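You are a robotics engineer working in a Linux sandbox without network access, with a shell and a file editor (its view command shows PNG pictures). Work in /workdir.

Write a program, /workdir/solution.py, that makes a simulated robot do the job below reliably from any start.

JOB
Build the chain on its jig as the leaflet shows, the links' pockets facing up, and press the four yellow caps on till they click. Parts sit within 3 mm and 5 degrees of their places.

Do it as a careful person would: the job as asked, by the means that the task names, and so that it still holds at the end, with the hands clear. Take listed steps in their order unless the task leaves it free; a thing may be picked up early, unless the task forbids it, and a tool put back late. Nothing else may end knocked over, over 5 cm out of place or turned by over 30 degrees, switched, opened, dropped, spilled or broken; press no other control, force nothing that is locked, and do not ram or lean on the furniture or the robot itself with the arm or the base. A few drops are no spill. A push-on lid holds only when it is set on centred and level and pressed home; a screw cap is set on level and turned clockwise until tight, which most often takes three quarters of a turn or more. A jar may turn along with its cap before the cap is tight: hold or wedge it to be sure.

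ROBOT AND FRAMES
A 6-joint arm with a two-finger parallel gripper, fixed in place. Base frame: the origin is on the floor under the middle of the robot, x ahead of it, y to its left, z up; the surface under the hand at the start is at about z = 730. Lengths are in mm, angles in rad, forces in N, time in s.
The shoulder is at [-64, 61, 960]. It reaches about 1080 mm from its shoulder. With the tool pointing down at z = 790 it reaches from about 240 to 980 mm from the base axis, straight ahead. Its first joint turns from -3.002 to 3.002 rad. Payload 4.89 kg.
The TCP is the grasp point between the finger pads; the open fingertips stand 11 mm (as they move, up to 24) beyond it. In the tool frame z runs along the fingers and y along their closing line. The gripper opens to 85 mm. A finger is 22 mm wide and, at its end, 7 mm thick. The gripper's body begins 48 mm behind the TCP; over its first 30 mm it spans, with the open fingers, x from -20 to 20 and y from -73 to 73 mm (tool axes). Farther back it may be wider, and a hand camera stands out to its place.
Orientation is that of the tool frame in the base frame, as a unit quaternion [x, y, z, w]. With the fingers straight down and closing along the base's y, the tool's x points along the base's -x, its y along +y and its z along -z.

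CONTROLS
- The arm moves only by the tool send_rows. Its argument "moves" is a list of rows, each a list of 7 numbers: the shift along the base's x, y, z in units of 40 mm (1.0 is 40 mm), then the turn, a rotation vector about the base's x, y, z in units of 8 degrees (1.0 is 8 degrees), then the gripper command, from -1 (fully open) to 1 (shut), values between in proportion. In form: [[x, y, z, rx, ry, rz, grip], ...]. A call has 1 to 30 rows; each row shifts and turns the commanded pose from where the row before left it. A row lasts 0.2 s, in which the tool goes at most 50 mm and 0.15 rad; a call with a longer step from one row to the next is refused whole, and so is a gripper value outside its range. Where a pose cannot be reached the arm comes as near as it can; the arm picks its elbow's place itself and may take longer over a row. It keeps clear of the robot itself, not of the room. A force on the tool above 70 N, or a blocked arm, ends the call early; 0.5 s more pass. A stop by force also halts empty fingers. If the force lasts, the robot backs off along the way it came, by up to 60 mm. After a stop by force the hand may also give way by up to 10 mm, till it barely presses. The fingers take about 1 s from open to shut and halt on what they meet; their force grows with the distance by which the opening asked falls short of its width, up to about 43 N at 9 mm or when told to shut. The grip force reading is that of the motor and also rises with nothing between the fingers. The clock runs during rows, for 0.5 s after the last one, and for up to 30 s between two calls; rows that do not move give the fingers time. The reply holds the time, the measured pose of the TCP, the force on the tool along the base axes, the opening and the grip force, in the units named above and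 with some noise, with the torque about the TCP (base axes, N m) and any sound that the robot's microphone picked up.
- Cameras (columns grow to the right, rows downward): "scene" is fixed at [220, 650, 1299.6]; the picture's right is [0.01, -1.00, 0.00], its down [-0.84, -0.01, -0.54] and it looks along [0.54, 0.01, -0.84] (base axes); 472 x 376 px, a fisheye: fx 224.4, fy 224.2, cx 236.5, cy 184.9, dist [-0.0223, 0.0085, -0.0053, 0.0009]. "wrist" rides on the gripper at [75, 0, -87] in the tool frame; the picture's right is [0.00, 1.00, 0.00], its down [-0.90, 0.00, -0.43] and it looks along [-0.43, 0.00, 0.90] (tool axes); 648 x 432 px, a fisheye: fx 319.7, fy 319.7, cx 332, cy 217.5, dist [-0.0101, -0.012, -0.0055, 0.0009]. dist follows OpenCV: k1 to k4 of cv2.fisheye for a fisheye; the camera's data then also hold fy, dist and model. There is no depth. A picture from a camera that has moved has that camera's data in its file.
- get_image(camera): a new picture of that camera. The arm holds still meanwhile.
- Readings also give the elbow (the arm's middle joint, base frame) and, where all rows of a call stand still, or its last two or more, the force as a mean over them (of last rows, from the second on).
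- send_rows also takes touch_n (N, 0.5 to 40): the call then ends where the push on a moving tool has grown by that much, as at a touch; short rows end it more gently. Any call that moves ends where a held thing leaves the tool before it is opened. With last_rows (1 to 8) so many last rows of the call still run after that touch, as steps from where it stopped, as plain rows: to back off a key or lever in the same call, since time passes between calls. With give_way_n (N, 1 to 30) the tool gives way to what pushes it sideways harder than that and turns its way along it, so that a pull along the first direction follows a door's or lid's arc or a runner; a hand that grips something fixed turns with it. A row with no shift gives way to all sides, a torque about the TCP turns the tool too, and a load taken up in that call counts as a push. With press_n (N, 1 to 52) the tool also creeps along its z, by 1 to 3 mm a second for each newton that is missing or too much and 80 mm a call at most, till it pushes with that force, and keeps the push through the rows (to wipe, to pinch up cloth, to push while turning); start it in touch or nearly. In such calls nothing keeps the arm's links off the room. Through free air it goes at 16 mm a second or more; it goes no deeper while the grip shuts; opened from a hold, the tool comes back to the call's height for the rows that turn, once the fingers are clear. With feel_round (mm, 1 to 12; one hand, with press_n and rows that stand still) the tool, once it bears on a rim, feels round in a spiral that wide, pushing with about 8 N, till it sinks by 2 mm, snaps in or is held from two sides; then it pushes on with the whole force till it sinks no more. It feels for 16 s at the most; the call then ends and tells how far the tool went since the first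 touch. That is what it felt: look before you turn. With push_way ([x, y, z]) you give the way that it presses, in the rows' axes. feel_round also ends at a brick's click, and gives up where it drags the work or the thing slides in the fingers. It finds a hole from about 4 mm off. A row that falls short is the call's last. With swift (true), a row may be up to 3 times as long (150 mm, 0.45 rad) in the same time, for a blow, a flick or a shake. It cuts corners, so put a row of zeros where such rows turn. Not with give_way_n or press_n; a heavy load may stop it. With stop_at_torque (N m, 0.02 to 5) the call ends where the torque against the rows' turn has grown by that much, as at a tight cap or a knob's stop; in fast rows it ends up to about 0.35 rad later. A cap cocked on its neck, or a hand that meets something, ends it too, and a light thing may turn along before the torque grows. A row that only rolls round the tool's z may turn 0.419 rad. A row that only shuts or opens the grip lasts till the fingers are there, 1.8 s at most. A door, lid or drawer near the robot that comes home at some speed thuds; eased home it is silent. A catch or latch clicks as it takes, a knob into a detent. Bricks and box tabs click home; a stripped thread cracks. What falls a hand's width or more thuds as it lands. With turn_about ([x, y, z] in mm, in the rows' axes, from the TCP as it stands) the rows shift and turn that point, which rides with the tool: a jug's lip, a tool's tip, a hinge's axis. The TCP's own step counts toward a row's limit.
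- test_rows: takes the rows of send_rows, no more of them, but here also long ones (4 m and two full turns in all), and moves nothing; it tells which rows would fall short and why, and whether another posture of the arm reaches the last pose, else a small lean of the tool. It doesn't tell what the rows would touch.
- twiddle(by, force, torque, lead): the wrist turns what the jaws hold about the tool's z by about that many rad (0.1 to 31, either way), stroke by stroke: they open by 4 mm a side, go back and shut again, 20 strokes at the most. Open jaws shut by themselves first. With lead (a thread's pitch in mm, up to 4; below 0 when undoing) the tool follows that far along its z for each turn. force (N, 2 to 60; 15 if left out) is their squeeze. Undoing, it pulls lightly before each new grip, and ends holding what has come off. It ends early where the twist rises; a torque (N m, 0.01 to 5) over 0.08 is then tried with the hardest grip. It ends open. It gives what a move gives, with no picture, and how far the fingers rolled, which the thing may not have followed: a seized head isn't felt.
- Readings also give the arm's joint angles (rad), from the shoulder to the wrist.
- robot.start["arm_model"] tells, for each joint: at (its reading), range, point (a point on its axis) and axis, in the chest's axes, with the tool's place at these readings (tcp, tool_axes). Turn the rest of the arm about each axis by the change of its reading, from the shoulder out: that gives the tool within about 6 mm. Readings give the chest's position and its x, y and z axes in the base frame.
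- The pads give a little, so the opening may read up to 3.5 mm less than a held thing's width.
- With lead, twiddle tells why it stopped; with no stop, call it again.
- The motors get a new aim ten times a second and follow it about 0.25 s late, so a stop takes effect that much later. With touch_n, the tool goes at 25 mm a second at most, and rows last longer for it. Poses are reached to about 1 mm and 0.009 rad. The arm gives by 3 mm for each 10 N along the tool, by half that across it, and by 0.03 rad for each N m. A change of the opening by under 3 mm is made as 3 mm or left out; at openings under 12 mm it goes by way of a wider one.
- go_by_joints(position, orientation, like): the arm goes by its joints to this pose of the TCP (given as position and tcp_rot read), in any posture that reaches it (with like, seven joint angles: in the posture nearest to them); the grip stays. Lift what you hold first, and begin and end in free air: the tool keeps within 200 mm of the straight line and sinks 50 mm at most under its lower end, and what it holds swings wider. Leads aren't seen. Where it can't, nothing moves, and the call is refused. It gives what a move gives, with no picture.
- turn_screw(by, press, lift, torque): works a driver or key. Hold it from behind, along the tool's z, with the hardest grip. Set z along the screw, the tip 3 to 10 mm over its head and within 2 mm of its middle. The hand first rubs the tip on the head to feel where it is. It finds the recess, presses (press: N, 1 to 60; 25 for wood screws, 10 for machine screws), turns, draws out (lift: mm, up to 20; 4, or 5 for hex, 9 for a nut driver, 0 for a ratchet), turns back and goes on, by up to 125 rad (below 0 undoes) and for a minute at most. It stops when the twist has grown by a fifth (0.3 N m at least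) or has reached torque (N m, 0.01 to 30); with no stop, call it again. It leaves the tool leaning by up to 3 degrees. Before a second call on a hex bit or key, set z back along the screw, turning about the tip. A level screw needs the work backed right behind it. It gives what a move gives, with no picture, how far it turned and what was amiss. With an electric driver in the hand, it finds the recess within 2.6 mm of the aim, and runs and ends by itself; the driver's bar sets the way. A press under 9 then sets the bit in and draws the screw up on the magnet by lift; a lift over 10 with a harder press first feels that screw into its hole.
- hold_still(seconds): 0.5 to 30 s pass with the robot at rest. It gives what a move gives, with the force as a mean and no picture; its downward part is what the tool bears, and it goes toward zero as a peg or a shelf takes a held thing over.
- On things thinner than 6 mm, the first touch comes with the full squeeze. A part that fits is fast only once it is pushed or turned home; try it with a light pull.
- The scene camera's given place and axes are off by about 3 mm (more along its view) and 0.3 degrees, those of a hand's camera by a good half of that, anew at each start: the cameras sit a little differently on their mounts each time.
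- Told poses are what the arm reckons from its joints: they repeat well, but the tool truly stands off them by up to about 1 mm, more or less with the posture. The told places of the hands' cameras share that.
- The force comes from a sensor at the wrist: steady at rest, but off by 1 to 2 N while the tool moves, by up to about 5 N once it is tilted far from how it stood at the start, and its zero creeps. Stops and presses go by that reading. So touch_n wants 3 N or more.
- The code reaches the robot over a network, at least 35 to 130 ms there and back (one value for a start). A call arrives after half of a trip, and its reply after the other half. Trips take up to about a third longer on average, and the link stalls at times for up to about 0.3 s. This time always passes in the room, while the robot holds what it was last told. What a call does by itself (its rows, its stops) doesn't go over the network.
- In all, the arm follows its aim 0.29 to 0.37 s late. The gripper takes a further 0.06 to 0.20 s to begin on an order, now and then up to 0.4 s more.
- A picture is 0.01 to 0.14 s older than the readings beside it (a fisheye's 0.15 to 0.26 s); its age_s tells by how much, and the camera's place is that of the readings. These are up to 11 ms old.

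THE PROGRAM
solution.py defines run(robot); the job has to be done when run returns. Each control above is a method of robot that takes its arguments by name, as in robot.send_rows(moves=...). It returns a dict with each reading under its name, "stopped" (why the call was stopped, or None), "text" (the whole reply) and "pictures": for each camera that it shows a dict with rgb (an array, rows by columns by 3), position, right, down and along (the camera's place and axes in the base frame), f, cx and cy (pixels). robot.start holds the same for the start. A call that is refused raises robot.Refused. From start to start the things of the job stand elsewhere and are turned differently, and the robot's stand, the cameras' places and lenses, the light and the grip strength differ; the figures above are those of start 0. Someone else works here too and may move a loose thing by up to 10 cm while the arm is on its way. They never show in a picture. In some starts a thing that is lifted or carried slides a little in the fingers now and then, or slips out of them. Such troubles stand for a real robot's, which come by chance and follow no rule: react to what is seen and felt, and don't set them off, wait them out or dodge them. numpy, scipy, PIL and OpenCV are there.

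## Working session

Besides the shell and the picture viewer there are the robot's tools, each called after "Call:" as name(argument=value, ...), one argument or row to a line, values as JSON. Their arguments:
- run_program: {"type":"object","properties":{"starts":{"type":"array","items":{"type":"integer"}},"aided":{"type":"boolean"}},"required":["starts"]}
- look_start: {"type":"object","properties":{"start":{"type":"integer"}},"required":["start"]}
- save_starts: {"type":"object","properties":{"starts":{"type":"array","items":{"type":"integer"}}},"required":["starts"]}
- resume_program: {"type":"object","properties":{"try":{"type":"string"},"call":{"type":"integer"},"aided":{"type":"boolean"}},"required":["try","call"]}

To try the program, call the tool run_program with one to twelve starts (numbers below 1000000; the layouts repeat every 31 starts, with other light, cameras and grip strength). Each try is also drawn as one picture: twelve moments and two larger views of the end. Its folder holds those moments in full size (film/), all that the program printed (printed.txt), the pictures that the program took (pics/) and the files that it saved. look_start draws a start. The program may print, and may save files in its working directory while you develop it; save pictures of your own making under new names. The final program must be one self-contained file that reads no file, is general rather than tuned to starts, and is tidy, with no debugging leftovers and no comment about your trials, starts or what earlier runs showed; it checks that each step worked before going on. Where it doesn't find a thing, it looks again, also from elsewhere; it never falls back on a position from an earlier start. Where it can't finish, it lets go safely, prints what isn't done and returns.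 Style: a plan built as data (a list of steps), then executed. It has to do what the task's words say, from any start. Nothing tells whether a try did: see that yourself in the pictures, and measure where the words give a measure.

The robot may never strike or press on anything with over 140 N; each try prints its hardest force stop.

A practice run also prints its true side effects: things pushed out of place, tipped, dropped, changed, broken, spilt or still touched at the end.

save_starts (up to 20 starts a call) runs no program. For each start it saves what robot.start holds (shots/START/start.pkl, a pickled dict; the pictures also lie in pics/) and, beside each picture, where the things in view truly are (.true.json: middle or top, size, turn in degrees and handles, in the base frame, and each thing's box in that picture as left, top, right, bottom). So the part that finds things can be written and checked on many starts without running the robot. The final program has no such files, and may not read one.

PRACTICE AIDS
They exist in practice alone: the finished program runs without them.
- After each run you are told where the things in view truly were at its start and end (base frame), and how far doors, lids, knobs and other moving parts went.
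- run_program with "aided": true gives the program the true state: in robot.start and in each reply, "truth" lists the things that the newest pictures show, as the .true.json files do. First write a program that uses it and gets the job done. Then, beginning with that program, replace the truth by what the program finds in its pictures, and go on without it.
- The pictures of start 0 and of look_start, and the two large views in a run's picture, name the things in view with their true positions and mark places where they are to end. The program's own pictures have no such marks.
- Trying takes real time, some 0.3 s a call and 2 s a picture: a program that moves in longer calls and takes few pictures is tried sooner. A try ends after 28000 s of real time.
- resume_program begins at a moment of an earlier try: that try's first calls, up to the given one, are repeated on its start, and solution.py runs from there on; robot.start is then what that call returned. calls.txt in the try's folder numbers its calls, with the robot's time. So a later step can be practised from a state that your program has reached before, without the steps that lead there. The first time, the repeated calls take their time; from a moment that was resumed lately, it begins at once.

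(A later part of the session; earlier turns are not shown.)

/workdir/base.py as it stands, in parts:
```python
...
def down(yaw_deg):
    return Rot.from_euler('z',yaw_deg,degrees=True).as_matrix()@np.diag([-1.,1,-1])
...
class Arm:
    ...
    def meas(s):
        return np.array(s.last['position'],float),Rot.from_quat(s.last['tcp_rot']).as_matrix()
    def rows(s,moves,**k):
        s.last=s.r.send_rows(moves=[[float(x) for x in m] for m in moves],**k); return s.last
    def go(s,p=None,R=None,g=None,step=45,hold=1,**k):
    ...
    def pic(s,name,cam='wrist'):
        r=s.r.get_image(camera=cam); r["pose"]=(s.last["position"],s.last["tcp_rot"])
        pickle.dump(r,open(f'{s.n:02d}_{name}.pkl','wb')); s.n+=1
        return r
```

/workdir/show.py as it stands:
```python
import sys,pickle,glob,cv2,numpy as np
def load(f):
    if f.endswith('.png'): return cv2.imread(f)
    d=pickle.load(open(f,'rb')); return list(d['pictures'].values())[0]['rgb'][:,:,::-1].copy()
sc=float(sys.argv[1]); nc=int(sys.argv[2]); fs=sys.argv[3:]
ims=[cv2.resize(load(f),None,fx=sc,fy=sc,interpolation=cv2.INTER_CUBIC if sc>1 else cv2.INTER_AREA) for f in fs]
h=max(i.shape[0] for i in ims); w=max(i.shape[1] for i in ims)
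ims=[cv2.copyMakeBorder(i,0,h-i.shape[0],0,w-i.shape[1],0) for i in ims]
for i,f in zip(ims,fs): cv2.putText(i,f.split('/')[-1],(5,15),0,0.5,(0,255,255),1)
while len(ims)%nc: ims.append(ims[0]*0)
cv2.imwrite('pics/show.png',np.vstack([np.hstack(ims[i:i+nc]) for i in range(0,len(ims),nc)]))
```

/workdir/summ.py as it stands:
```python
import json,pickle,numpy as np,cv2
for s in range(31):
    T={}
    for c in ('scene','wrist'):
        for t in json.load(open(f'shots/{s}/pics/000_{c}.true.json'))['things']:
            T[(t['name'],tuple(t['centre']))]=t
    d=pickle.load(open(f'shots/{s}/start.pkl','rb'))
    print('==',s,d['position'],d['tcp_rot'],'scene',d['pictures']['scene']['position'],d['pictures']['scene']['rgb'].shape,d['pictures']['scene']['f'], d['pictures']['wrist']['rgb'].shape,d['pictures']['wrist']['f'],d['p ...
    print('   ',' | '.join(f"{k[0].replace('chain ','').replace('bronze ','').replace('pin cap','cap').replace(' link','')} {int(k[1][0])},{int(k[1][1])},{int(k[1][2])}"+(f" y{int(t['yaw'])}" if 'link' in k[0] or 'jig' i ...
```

View /workdir/pics/a.png

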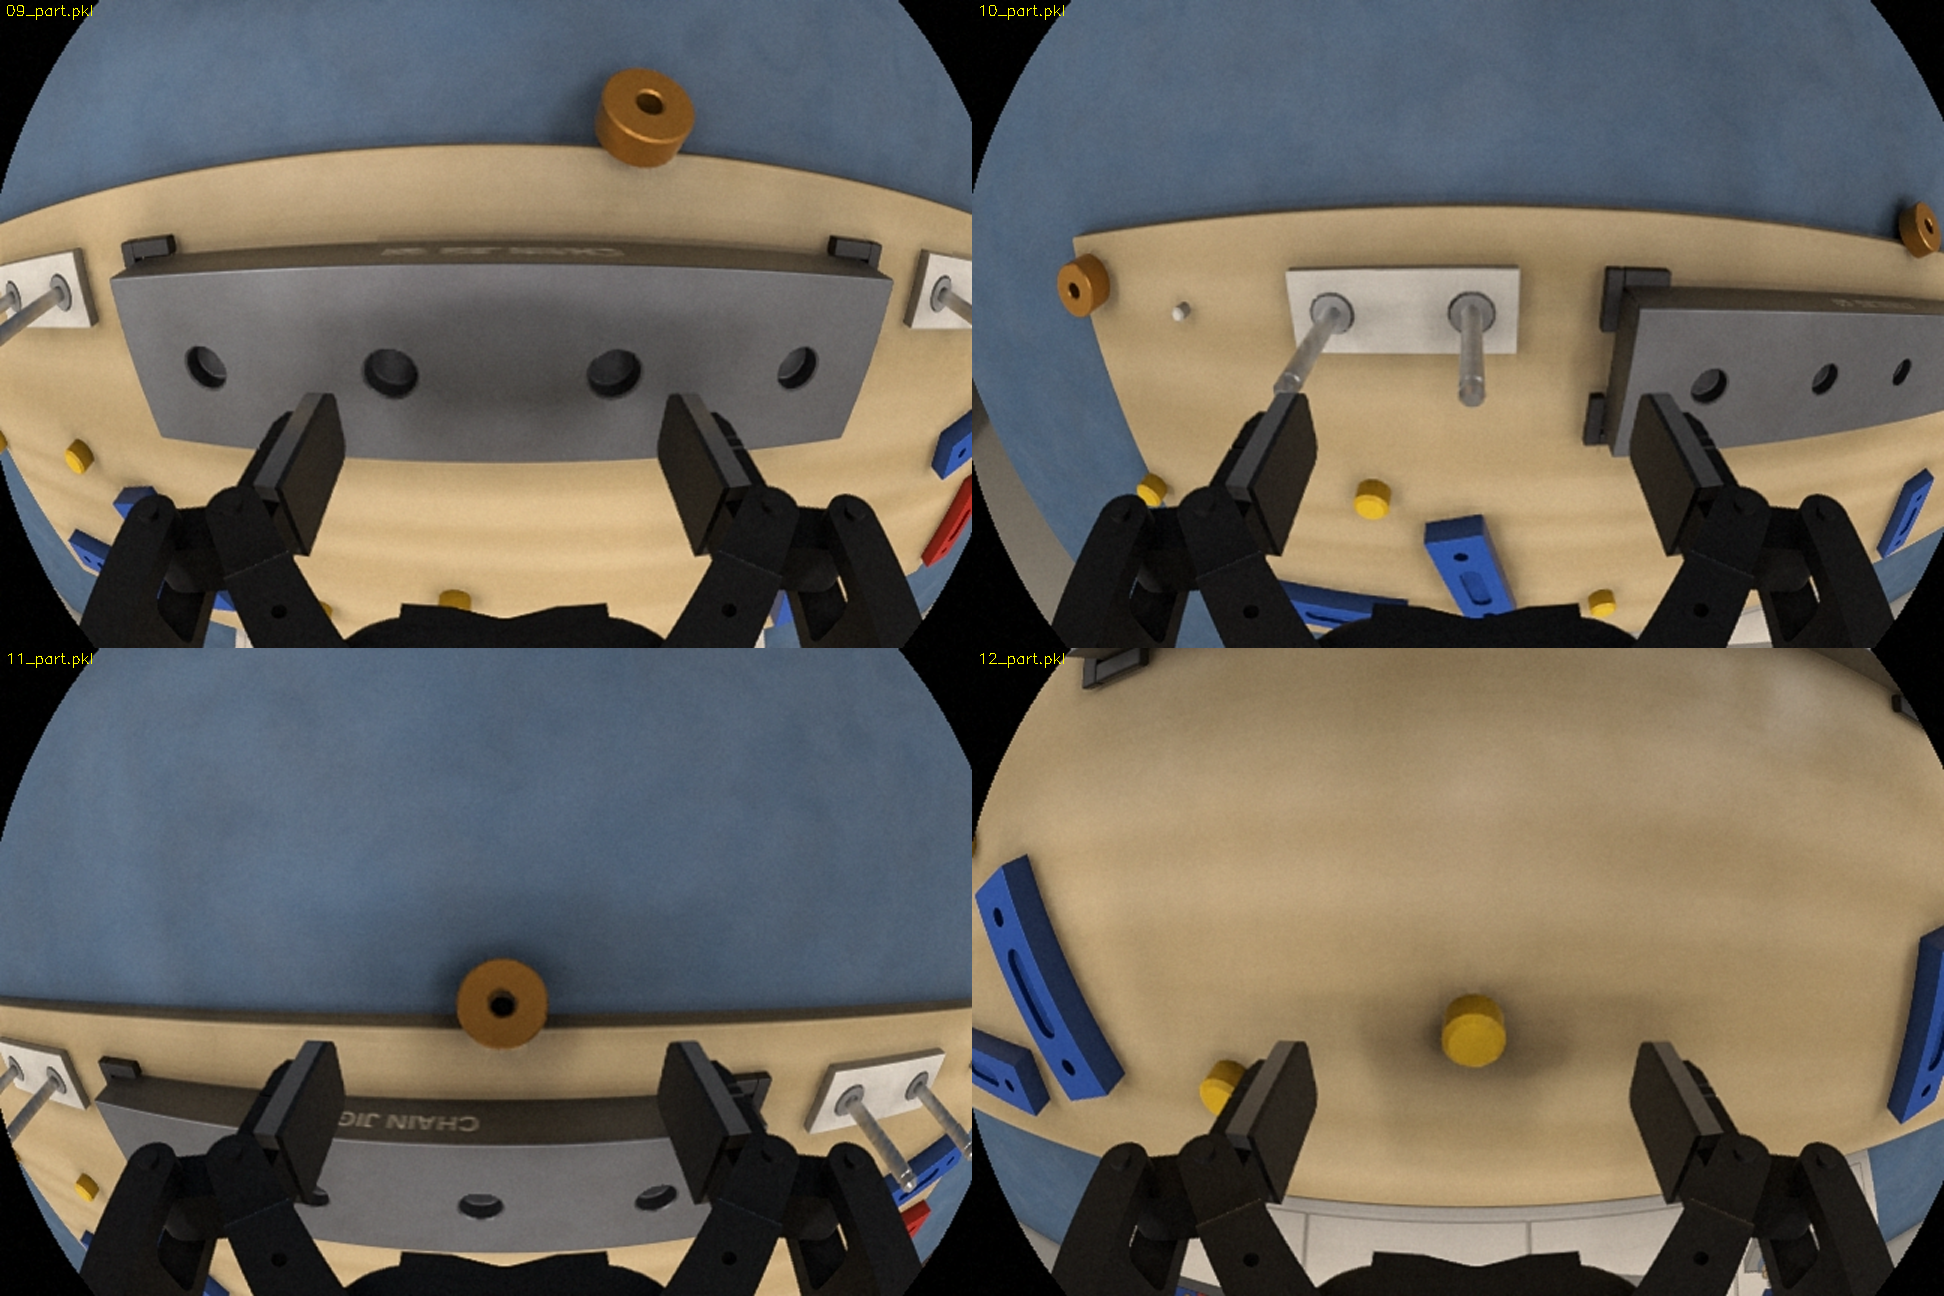

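View /workdir/pics/b.png

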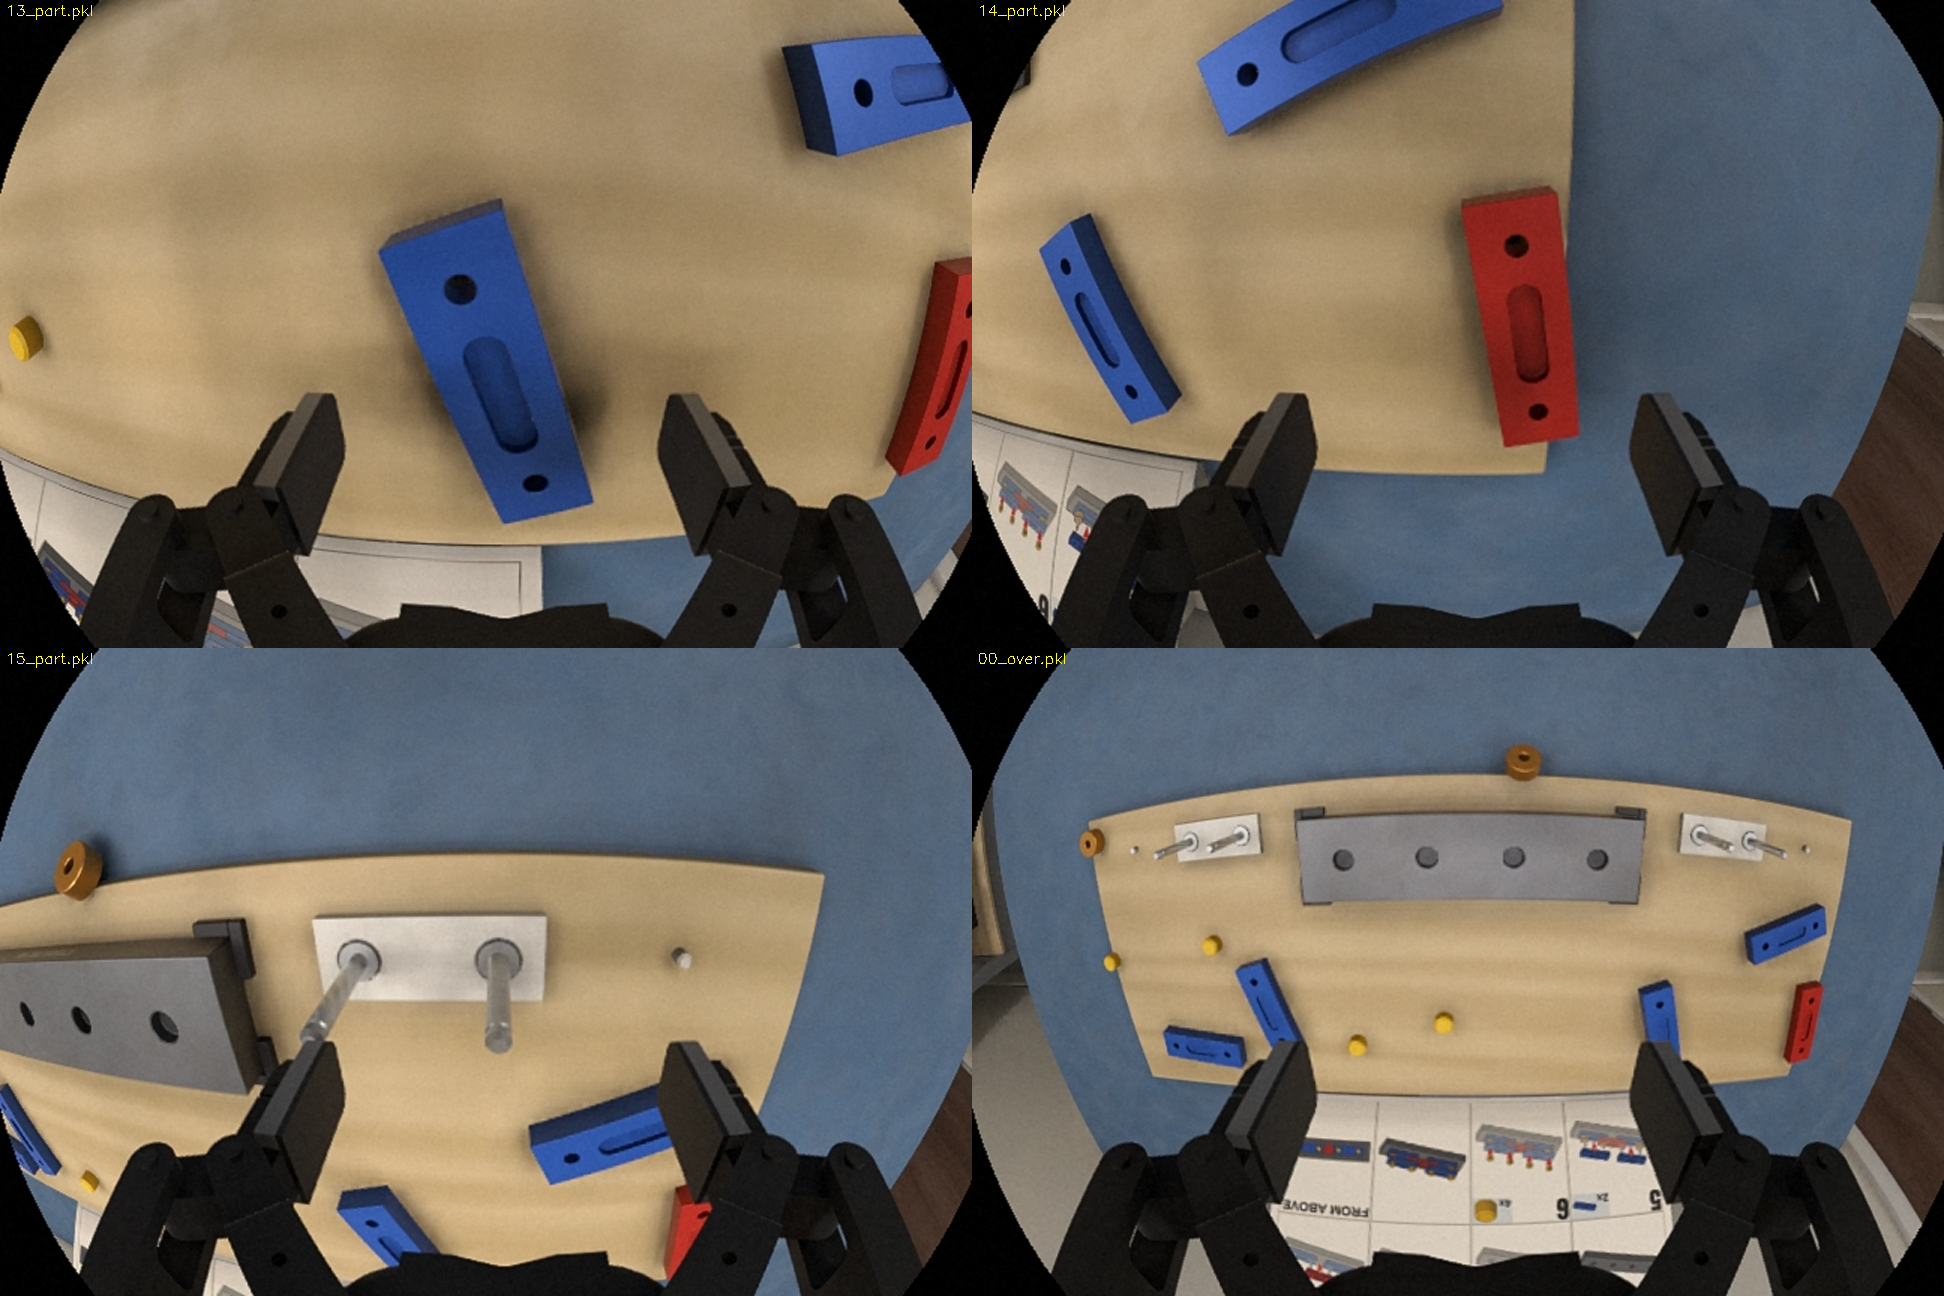

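View /workdir/pics/c.png

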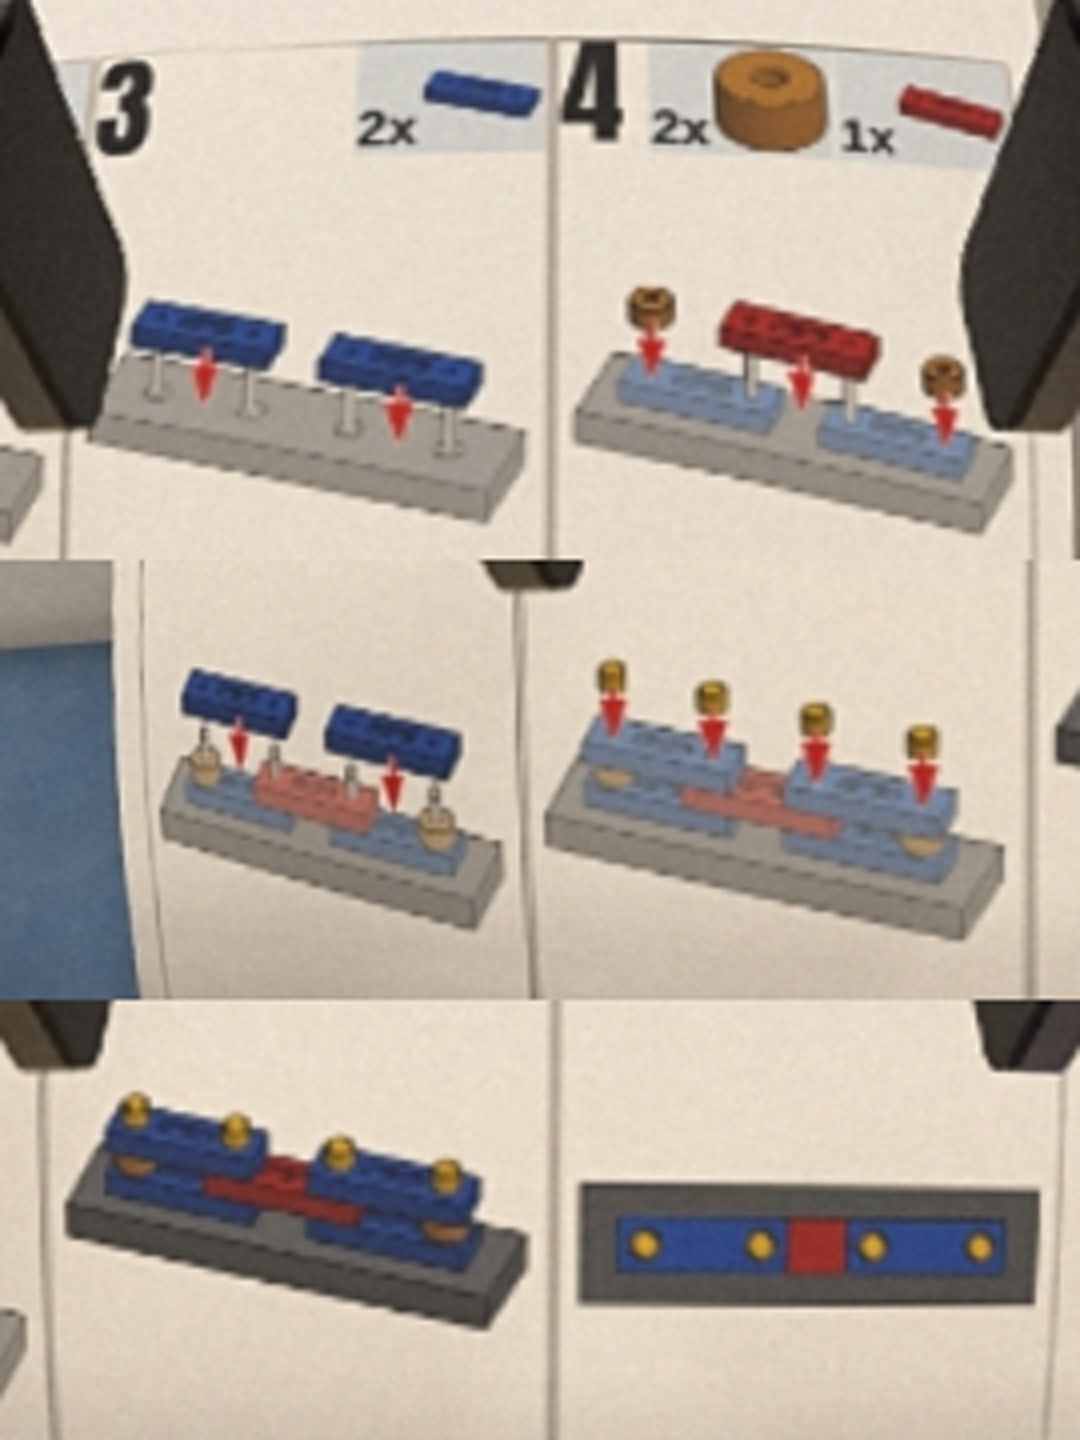

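```bash
cd /workdir; cat > cam.py <<'E'
import numpy as np, cv2, pickle
class Cam:
    def __init__(s,p):
        s.rgb=p['rgb']; s.c=np.array(p['position'],float)
        R=np.array([p['right'],p['down'],p['along']],float).T
        u,_,vt=np.linalg.svd(R); s.R=u@vt
        s.f=np.array([p['f'],p.get('fy',p['f'])]); s.pp=np.array([p['cx'],p['cy']]); s.k=np.array(p['dist'])
    def proj(s,X):
        q=(np.asarray(X,float)-s.c)@s.R
        r=np.hypot(q[...,0],q[...,1])+1e-12; t=np.arctan2(r,q[...,2]); t2=t*t
        td=t*(1+t2*(s.k[0]+t2*(s.k[1]+t2*(s.k[2]+t2*s.k[3]))))
        return q[...,:2]*(td/r)[...,None]*s.f+s.pp
    def ray(s,uv):
        m=(np.asarray(uv,float)-s.pp)/s.f; td=np.hypot(m[...,0],m[...,1])+1e-12; t=td.copy()
        for _ in range(8):
            t2=t*t; t=td/(1+t2*(s.k[0]+t2*(s.k[1]+t2*(s.k[2]+t2*s.k[3]))))
        return np.concatenate([m*(np.sin(t)/td)[...,None],np.cos(t)[...,None]],-1)@s.R.T
    def hit(s,uv,z):
        d=s.ray(uv); return s.c+d*((z-s.c[2])/d[...,2])[...,None]
    def rect(s,O,A,B,na,nb,res):
        a=(np.arange(na)-(na-1)/2)*res; b=(np.arange(nb)-(nb-1)/2)*res
        X=np.array(O,float)+a[None,:,None]*np.array(A)+b[:,None,None]*np.array(B)
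        uv=s.proj(X).astype(np.float32)
        return cv2.remap(s.rgb,uv[...,0],uv[...,1],cv2.INTER_CUBIC)
def LC(f): return Cam(list(pickle.load(open(f,'rb'))['pictures'].values())[0])
def grid(im,res,step=5):
    im=im[:,:,::-1].copy(); h,w=im.shape[:2]; o=im.copy()
    for k in range(-100,101):
        x=int(round((w-1)/2+k*step/res)); y=int(round((h-1)/2+k*step/res))
        c=(0,255,255) if k==0 else (0,255,0)
        cv2.line(o,(x,0),(x,h),c,1); cv2.line(o,(0,y),(w,y),c,1)
    return cv2.addWeighted(im,0.75,o,0.25,0)
E
python3 - <<'E'
from cam import *
U=np.array([1,-1,0])/2**.5; V=np.array([1,1,0])/2**.5; Z=np.array([0,0,1.])
D='runs/005_start0/'
g=lambda im:(255*(im/255.)**0.6).astype(np.uint8)
a=grid(g(LC(D+'09_part.pkl').rect([462,505,766],U,-V,1800,300,0.125)),0.125)
t=np.radians(-27+90); A=np.array([np.cos(t),np.sin(t),0]); B=np.cross(A,Z)
b=grid(g(LC(D+'13_part.pkl').rect([447,761,758],A,B,1100,400,0.1)),0.1)
c=grid(g(LC(D+'10_part.pkl').rect([586,346,775],Z,U,700,400,0.1)),0.1)
d=grid(g(LC(D+'10_part.pkl').rect([625,307,775],Z,(U-V*1.0)/2**.5*0+np.cross(Z,(np.array([625,307,0])-LC(D+'10_part.pkl').c*[1,1,0])/np.linalg.norm(np.array([625,307,0])-LC(D+'10_part.pkl').c*[1,1,0])),700,400,0.1)),0.1)
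e=grid(g(LC(D+'12_part.pkl').rect([593,600,756],U,-V,400,400,0.1)),0.1)
f=grid(g(LC(D+'10_part.pkl').rect([586,346,747],U,-V,700,400,0.1)),0.1)
cv2.imwrite('pics/a.png',np.vstack([a,np.hstack([b,c]),np.hstack([d,e,f])]))
E
```

```text
(no output)
```

View /workdir/pics/a.png

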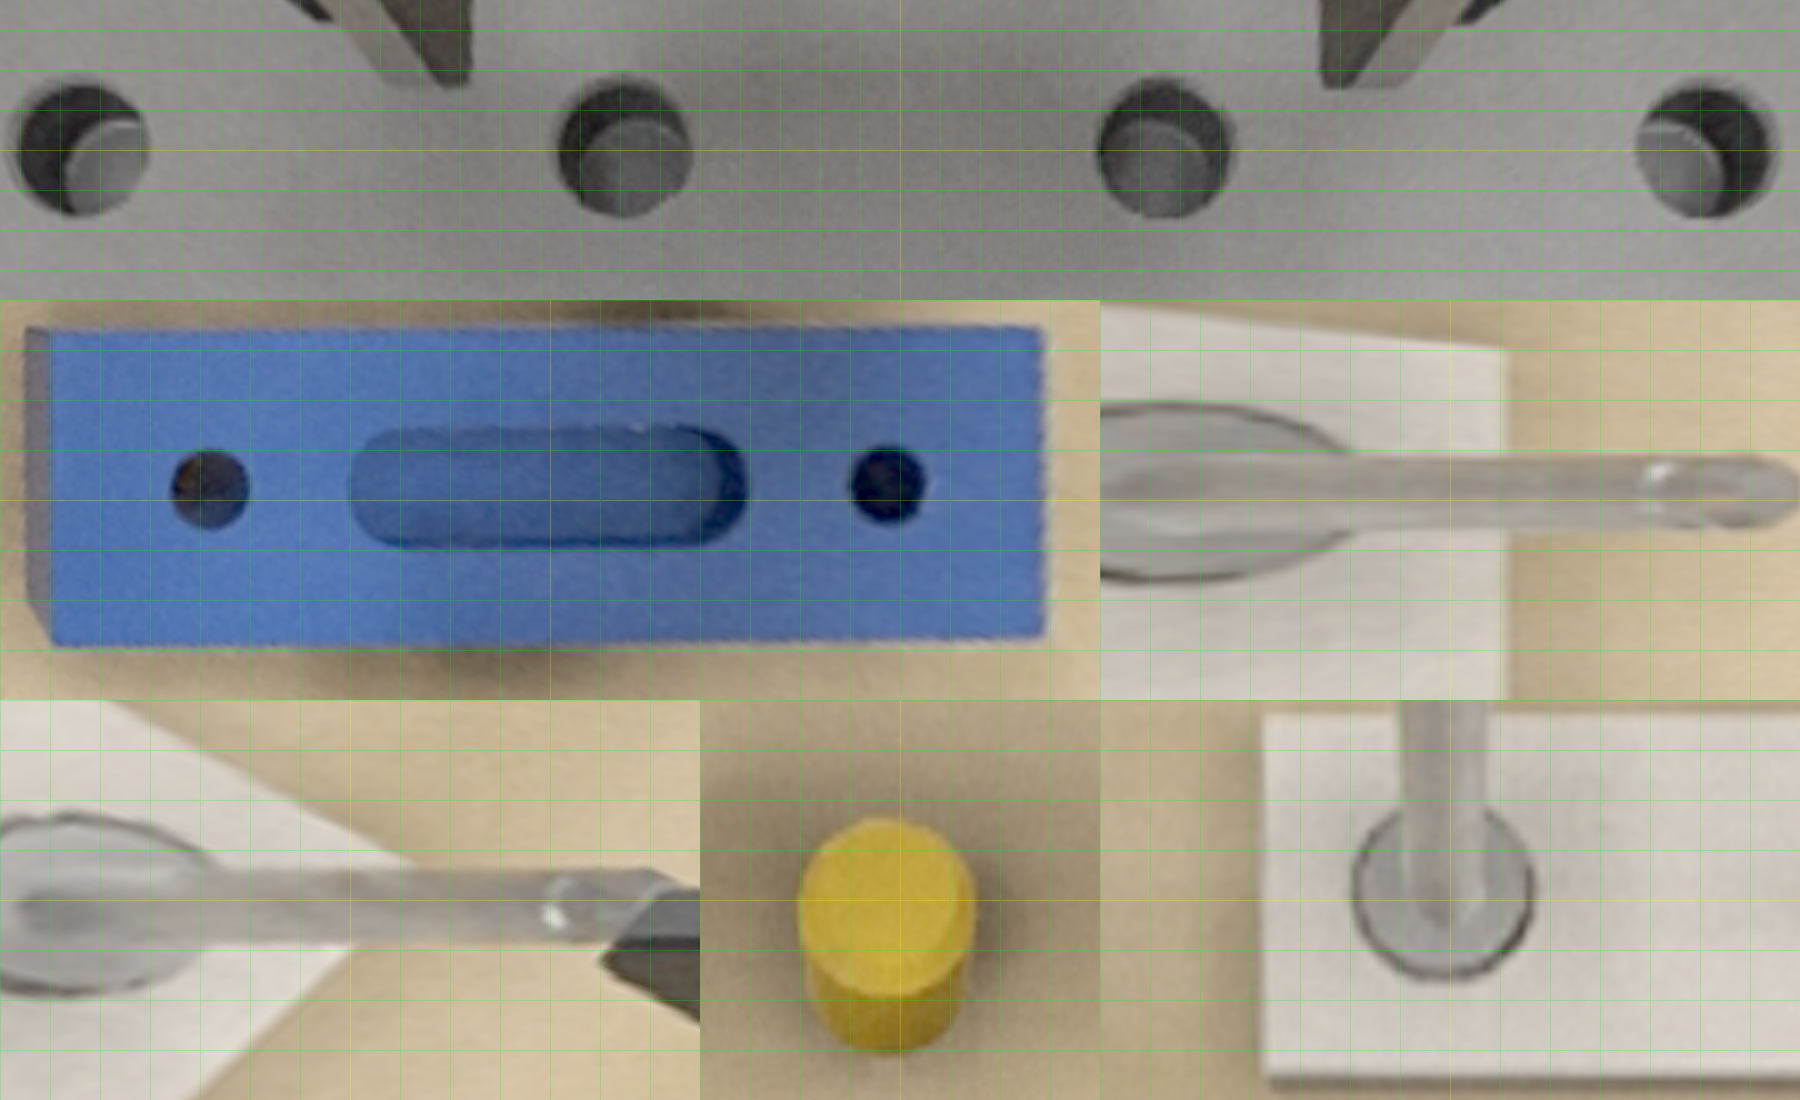

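```bash
cd /workdir
cat base.py > solution.py; cat >> solution.py <<'E'
def run(robot):
    a=Arm(robot)
    J=np.array([462,505,0.]); U=np.array([1,-1,0])/2**.5; V=np.array([1,1,0])/2**.5; Z=np.array([0,0,1.])
    P=lambda u,v,z:J+U*u+V*v+Z*z
    a.go(P(0,0,850),down(45))
    def rep(tag):
        p,R=a.meas(); print(tag,np.round(p-P(0,0,850),2),np.round(np.degrees(Rot.from_matrix(R@down(45).T).as_rotvec()),2),a.last['contact_force'],a.last['grip_width'],a.last['time_s'])
    for i in range(3): a.rows([[0]*6+[-1]]); rep('zero')
    for ax in range(3):
        for sg in (1,1,1,1,1,-1,-1,-1,-1,-1):
            m=[0]*6+[-1]; m[ax]=sg*0.25/40; a.rows([m]); rep(f'ax{ax} {sg}')
    for ax in (3,5):
        for sg in (1,1,1,1,-1,-1,-1,-1):
            m=[0]*6+[-1]; m[ax]=sg*0.2/8; a.rows([m]); rep(f'ax{ax} {sg}')
    for g in (-0.5,0,0.5,0.8,1,0.8,0.5,0):
        a.rows([[0]*6+[g]]); rep(f'g{g}'); print(a.last['gripper_force'])
        if g in (1,0.5,0): a.pic('grip')
    a.g=-1
    for yaw in (45,0,-45,-90,90,135,180):
        if yaw==90: a.go(P(0,0,850),down(0))
        a.go(P(0,0,830),down(yaw)); a.pic('cal')
    a.go(P(0,0,850),down(45))
    for u,v,z in ((0,0,790),(0,75,800),(60,75,860),(-60,40,900),(0,-40,800),(68,0,800),(-68,0,800)):
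        a.go(P(u,v,z),down(45)); a.pic('cal')
    a.go(P(0,0,800),down(45),g=1); a.rows([[0]*6+[1]]*3)
    a.rows([[0,0,-4/40,0,0,0,1]]*10,touch_n=4); rep('touch'); print(a.last['text'])
    for i in range(4): a.rows([[0,0,-0.5/40,0,0,0,1]]+[[0]*6+[1]]*2); rep('push')
    a.go(P(0,0,850),down(45))
E
```

```text
(no output)
```

Call:
run_program(
  starts=[0],
)

```text
start 0: the program ran to its end; ended at 111 s after 101 calls; force stops 0; side effects: none; picture: runs/006_start0/film.png
truly, at the start (base frame, mm): chain pin middle [264.0, 668.0, 775.0], turned -45.0 degrees; chain pin middle [586.0, 346.0, 775.0], turned -45.0 degrees; chain pin middle [625.0, 307.0, 775.0], turned -45.0 degrees; blue link middle [279.0, 777.0, 750.0], turned -113.0 degrees; blue link middle [808.0, 436.0, 750.0], turned 39.0 degrees; blue link middle [447.0, 761.0, 750.0], turned -27.0 degrees; blue link middle [705.0, 469.0, 750.0], turned 149.0 degrees; red link middle [312.0, 899.0, 750.0], turned -35.0 degrees; bronze roller middle [380.0, 481.0, 744.0], turned 123.0 degrees; bronze roller middle [708.0, 200.0, 750.0], turned 10.0 degrees; pin cap middle [593.0, 600.0, 749.0], turned 145.0 degrees; chain jig middle [462.0, 505.0, 754.0], turned -45.0 degrees
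truly, at the end (base frame, mm): chain pin middle [303.0, 629.0, 775.0], turned -45.0 degrees; chain pin middle [264.0, 668.0, 775.0], turned -45.0 degrees; chain pin middle [586.0, 346.0, 775.0], turned -45.0 degrees; chain pin middle [625.0, 307.0, 775.0], turned -45.0 degrees; blue link middle [279.0, 777.0, 750.0], turned -113.0 degrees; blue link middle [808.0, 436.0, 750.0], turned 39.0 degrees; blue link middle [447.0, 761.0, 750.0], turned -27.0 degrees; blue link middle [705.0, 469.0, 750.0], turned 149.0 degrees; red link middle [312.0, 899.0, 750.0], turned -35.0 degrees; bronze roller middle [380.0, 481.0, 744.0], turned 123.0 degrees; bronze roller middle [708.0, 200.0, 750.0], turned 10.0 degrees; pin cap middle [809.0, 290.0, 749.0], turned -119.0 degrees; pin cap middle [694.0, 383.0, 749.0], turned -84.0 degrees; chain jig middle [462.0, 505.0, 754.0], turned -45.0 degrees; chain kit board middle [530.0, 572.0, 740.0], turned -45.0 degrees; leaflet middle [717.0, 759.0, 863.0], turned -45.0 degrees
0.] err [ 0.8 -0.1 -0.3] [-0.08 -0.08 -0.16] F [-0.8, -0.1, 1.3] w 84.8 None t 71.1 []
go [462. 505. 850.] err [-0.4  0.1  0.8] [-0.23 -0.23  0.  ] F [-0.5, -0.2, 1.0] w 84.8 None t 74.6 []
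go [462. 505. 830.] err [-1.   0.2 -0.3] [-0.32  0.16  0.16] F [-0.1, 0.0, 0.6] w 84.8 None t 78.0 []
go [462. 505. 830.] err [ 0.   0.  -0.2] [-0.15 -0.06 -0.43] F [-0.4, 0.1, 1.3] w 84.8 None t 80.3 []
go [462. 505. 830.] err [ 0.2  0.2 -0.2] [-0.23  0.11  0.  ] F [-1.2, 0.1, 0.9] w 84.8 None t 82.7 []
go [462. 505. 850.] err [0.1 0.2 0.1] [ 0.19 -0.17 -0.08] F [0.1, 0.1, 0.4] w 84.8 None t 87.4 []
go [462. 505. 790.] err [ 0.1  0.2 -0.9] [-0.32 -0.13  0.54] F [-0.1, -0.1, 0.9] w 84.8 None t 88.8 []
go [515. 558. 800.] err [ 0.07  0.37 -0.2 ] [ 0.    0.   -0.08] F [-0.7, -0.4, 0.7] w 84.8 None t 90.4 []
go [557.5 515.6 860. ] err [ 0.34 -1.01  1.  ] [ 0.11  0.04 -0.08] F [-0.2, -0.1, 0.0] w 84.8 None t 91.9 []
go [447.9 575.7 900. ] err [-0.56  0.19 -0.2 ] [ 0.04 -0.11 -0.08] F [0.2, -1.1, 0.6] w 84.8 None t 93.6 []
go [433.7 476.7 800. ] err [ 0.48 -0.02  0.3 ] [ 0.11  0.04 -0.08] F [-0.1, 0.2, -0.1] w 84.8 None t 95.5 []
go [510.1 456.9 800. ] err [ 0.32 -0.22 -0.2 ] [ 0.11  0.04 -0.08] F [0.1, 0.1, 0.7] w 84.8 None t 97.2 []
go [413.9 553.1 800. ] err [ 0.08  0.62 -0.7 ] [-0.41  0.08  0.43] F [-0.6, -0.8, 0.6] w 84.8 None t 99.1 []
go [462. 505. 800.] err [ 0.3 -0.1  1.1] [ 0.06  0.15 -0.08] F [0.1, -0.2, 1.0] w 16.0 None t 100.6 []
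touch [ -0.1   0.1 -60.3] [-0.09  0.21 -0.08] [-0.3, -0.4, 2.0] 0.0 103.7
time_s: 103.7
position: [461.9, 505.1, 789.7]
tcp_rot: [-0.382, 0.924, 0.0, -0.002]
contact_force: [-0.3, -0.4, 2.0]
ft_torque: [0.07, -0.08, 0.0]
grip_width: 0.0
gripper_force: 32.6
joint angles: [0.689, 0.628, 0.0, 1.709, 2.334, 1.571, -0.093]
elbow: [248.0, 164.0, 1304.0]
joints allow a turn about the tool's z of: [3.142, -2.967]
chest position: [-0.0, -0.0, 959.9]
chest axes: [[1.0, 0.0, 0.0], [0.0, 1.0, 0.0], [0.0, 0.0, 1.0]]
stopped in row 5: the force on the tool changed by as much as was asked; the commanded pose now lies on the row's line, as far along as the tool got
push [ -0.1   0.1 -60.3] [-0.09  0.21 -0.08] [-0.4, -0.6, 1.7] 0.0 105.1
push [ -0.1   0.1 -60.4] [-0.09  0.21 -0.08] [-0.7, -0.7, 4.1] 0.0 106.5
push [ -0.1   0.1 -60.4] [-0.09  0.21 -0.08] [-0.6, -0.8, 4.1] 0.0 107.8
push [ -0.1   0.1 -60.4] [-0.04  0.11 -0.08] [-1.2, -1.4, 6.6] 0.0 109.2
go [462. 505. 850.] err [-0.2 -0.8 -2.1] [ 0.34 -0.23 -0.23] F [-0.8, 0.1, 0.5] w 0.0 None t 110.6 []
```

```bash
cd /workdir; head -72 runs/006_start0/printed.txt | cut -c1-110; python3 show.py 1 3 runs/006_start0/0[0-3]*.pkl runs/006_start0/{08,14}*.pkl
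```

```text
go [462. 505. 850.] err [ 0.2 -0.3 -0.4] [-0.21 -0.09 -0.18] F [-1.2, -0.4, 0.9] w 85.1 None t 2.6 []
zero [ 0.  -0.2 -0.4] [-0.17 -0.19 -0.18] [-1.0, -0.6, 1.1] 85.1 3.5
zero [ 0.  -0.2 -0.4] [-0.17 -0.19 -0.18] [-1.4, -0.6, 1.1] 85.1 4.5
zero [ 0.  -0.2 -0.3] [-0.17 -0.19 -0.18] [-1.1, -0.7, 0.9] 85.1 5.5
ax0 1 [ 0.  -0.2 -0.4] [-0.17 -0.19 -0.18] [-1.3, -0.7, 1.1] 85.1 6.5
ax0 1 [ 0.  -0.2 -0.3] [-0.17 -0.19 -0.18] [-1.3, -0.6, 1.0] 85.1 7.5
ax0 1 [ 0.  -0.2 -0.4] [-0.17 -0.19 -0.18] [-1.5, -0.6, 1.2] 85.1 8.4
ax0 1 [ 1.1 -0.1 -0.5] [-0.17 -0.19 -0.18] [-1.4, -0.3, 1.1] 85.1 9.4
ax0 1 [ 1.  -0.1 -0.6] [-0.17 -0.19 -0.18] [-1.4, -0.2, 1.4] 85.1 10.4
ax0 -1 [ 1.  -0.1 -0.5] [-0.17 -0.19 -0.18] [-1.6, -0.2, 1.3] 85.1 11.4
ax0 -1 [ 1.  -0.1 -0.6] [-0.17 -0.19 -0.18] [-1.7, -0.5, 1.3] 85.1 12.4
ax0 -1 [-0.1 -0.3 -0.3] [-0.17 -0.19 -0.18] [-0.8, -0.1, 1.3] 85.1 13.4
ax0 -1 [-0.1 -0.3 -0.3] [-0.17 -0.19 -0.18] [-0.8, -0.1, 1.0] 85.1 14.4
ax0 -1 [-0.1 -0.3 -0.3] [-0.17 -0.19 -0.18] [-0.6, 0.0, 1.3] 85.1 15.4
ax1 1 [-0.1 -0.3 -0.3] [-0.17 -0.19 -0.18] [-0.7, -0.1, 1.2] 85.1 16.3
ax1 1 [-0.1 -0.3 -0.3] [-0.17 -0.19 -0.18] [-0.6, -0.1, 1.3] 85.1 17.4
ax1 1 [ 0.   0.6 -0.1] [-0.17 -0.19 -0.18] [-0.5, -0.2, 1.5] 85.1 18.3
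ax1 1 [ 0.   0.6 -0.2] [-0.17 -0.19 -0.18] [-0.6, -0.4, 1.5] 85.1 19.3
ax1 1 [ 0.   0.6 -0.2] [-0.17 -0.19 -0.18] [-0.5, -0.3, 1.6] 85.1 20.3
ax1 -1 [ 0.   0.6 -0.2] [-0.17 -0.19 -0.18] [-0.4, -0.4, 1.6] 85.1 21.3
ax1 -1 [ 0.   0.6 -0.2] [-0.17 -0.19 -0.18] [-0.5, -0.4, 1.5] 85.1 22.3
ax1 -1 [ 0.   0.6 -0.2] [-0.17 -0.19 -0.18] [-0.2, -0.2, 1.4] 85.1 23.3
ax1 -1 [ 0.1 -0.1 -0.4] [-0.17 -0.19 -0.18] [-0.8, 0.1, 1.5] 85.1 24.3
ax1 -1 [ 0.1 -0.1 -0.3] [-0.17 -0.19 -0.18] [-0.7, 0.0, 1.4] 85.1 25.2
ax2 1 [ 0.1 -0.1 -0.4] [-0.17 -0.19 -0.18] [-0.9, -0.1, 1.3] 85.1 26.2
ax2 1 [ 0.1 -0.1 -0.3] [-0.17 -0.19 -0.18] [-0.7, 0.0, 1.4] 85.1 27.2
ax2 1 [ 0.2 -0.3  0.5] [-0.17 -0.19 -0.18] [-0.1, 0.4, 1.6] 85.1 28.2
ax2 1 [ 0.2 -0.3  0.2] [-0.17 -0.19 -0.18] [-0.3, 0.1, 1.7] 85.1 29.2
ax2 1 [ 0.2 -0.3  0.2] [-0.17 -0.19 -0.18] [-0.1, 0.2, 1.6] 85.1 30.2
ax2 -1 [ 0.2 -0.3  0.2] [-0.17 -0.19 -0.18] [0.0, 0.0, 1.8] 85.1 31.1
ax2 -1 [ 0.2 -0.3  0.2] [-0.17 -0.19 -0.18] [0.0, 0.3, 1.5] 85.1 32.1
ax2 -1 [ 0.2 -0.3  0.2] [-0.17 -0.19 -0.18] [-0.2, 0.3, 1.6] 85.1 33.1
ax2 -1 [ 0.2 -0.3  0.2] [-0.17 -0.19 -0.18] [-0.3, 0.0, 1.7] 85.1 34.0
ax2 -1 [ 0.1 -0.5 -0.5] [-0.17 -0.19 -0.18] [0.4, -0.4, 1.0] 85.1 35.1
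ax3 1 [ 0.  -0.6 -0.3] [ 0.3  -0.12  0.28] [0.6, -1.0, 1.0] 85.1 36.1
ax3 1 [ 0.1 -0.6 -0.2] [ 0.3  -0.12  0.28] [0.7, -0.6, 1.1] 85.1 37.0
ax3 1 [ 0.1 -0.6 -0.3] [ 0.3  -0.12  0.28] [0.5, -0.8, 0.8] 85.1 38.0
ax3 1 [ 0.1 -0.7 -0.3] [ 0.81 -0.16  0.28] [-0.4, -0.2, 0.8] 85.1 39.0
ax3 -1 [ 0.1 -0.7 -0.3] [ 0.81 -0.16  0.28] [-0.1, -0.3, 0.7] 85.1 40.0
ax3 -1 [ 0.1 -0.5 -0.2] [ 0.34 -0.23  0.28] [-0.6, 0.2, 0.7] 85.1 41.0
ax3 -1 [ 0.1 -0.6 -0.3] [ 0.3  -0.12  0.28] [-0.6, 0.2, 0.5] 85.1 41.9
ax3 -1 [ 0.1 -0.6 -0.2] [ 0.3  -0.12  0.28] [-0.4, 0.1, 0.5] 85.1 42.9
ax5 1 [ 0.1 -0.6 -0.3] [ 0.3  -0.12  0.28] [-0.7, 0.1, 0.7] 85.1 43.9
ax5 1 [ 0.1 -0.6 -0.3] [ 0.3  -0.12  0.28] [-0.5, 0.3, 0.4] 85.1 44.8
ax5 1 [ 0.1 -0.4 -0.2] [-0.17 -0.19  0.8 ] [-0.2, 0.8, 1.3] 85.1 45.8
ax5 1 [ 0.1 -0.5 -0.3] [-0.17 -0.19  0.8 ] [-0.2, 0.6, 1.3] 85.1 46.8
ax5 -1 [ 0.1 -0.5 -0.2] [-0.17 -0.19  0.8 ] [-0.3, 0.8, 1.2] 85.1 47.8
ax5 -1 [ 0.1 -0.5 -0.2] [-0.17 -0.19  0.8 ] [-0.3, 0.7, 1.3] 85.1 48.7
ax5 -1 [ 0.1 -0.5 -0.2] [-0.17 -0.19  0.28] [-0.2, 0.0, 0.7] 85.1 49.7
ax5 -1 [ 0.1 -0.5 -0.2] [-0.17 -0.19  0.28] [-0.1, 0.1, 0.7] 85.1 50.7
g-0.5 [ 0.1 -0.5 -0.3] [-0.17 -0.19  0.28] [-0.3, 0.0, 0.8] 64.4 52.1
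0.0
g0 [ 0.1 -0.5 -0.3] [-0.17 -0.19  0.28] [0.0, -0.1, 0.6] 42.3 53.5
0.1
g0.5 [ 0.1 -0.5 -0.2] [-0.17 -0.19  0.28] [-0.3, -0.1, 0.9] 21.3 55.2
0.1
g0.8 [ 0.1 -0.5 -0.2] [-0.17 -0.19  0.28] [-0.3, 0.2, 1.0] 8.4 56.5
0.0
g1 [ 0.1 -0.5 -0.2] [-0.17 -0.19  0.28] [-0.1, -0.1, 0.7] 0.0 57.9
34.2
g0.8 [ 0.1 -0.5 -0.2] [-0.17 -0.19  0.28] [-0.2, 0.0, 0.9] 8.1 59.4
0.0
g0.5 [ 0.1 -0.5 -0.2] [-0.17 -0.19  0.28] [0.0, 0.1, 0.7] 20.7 60.6
0.1
g0 [ 0.1 -0.5 -0.2] [-0.17 -0.19  0.28] [-0.2, -0.1, 1.0] 42.8 62.1
0.1
go [462. 505. 830.] err [0.  0.1 0. ] [ 0.12  0.3  -0.33] F [-0.2, -0.5, 1.4] w 84.8 None t 64.2 []
go [462. 505. 830.] err [-0.2  0.2 -0.1] [-0.34  0.11  0.23] F [0.0, -0.3, 1.1] w 84.8 None t 66.5 []
go [462. 505. 830.] err [-0.3  0.1 -0.1] [ 0.02 -0.26 -0.03] F [-0.6, 0.1, 1.4] w 84.8 None t 68.8 []
go [462. 505. 830.] err [ 0.8 -0.1 -0.3] [-0.08 -0.08 -0.16] F [-0.8, -0.1, 1.3] w 84.8 None t 71.1 []
go [462. 505. 850.] err [-0.4  0.1  0.8] [-0.23 -0.23  0.  ] F [-0.5, -0.2, 1.0] w 84.8 None t 74.6 []
go [462. 505. 830.] err [-1.   0.2 -0.3] [-0.32  0.16  0.16] F [-0.1, 0.0, 0.6] w 84.8 None t 78.0 []
```

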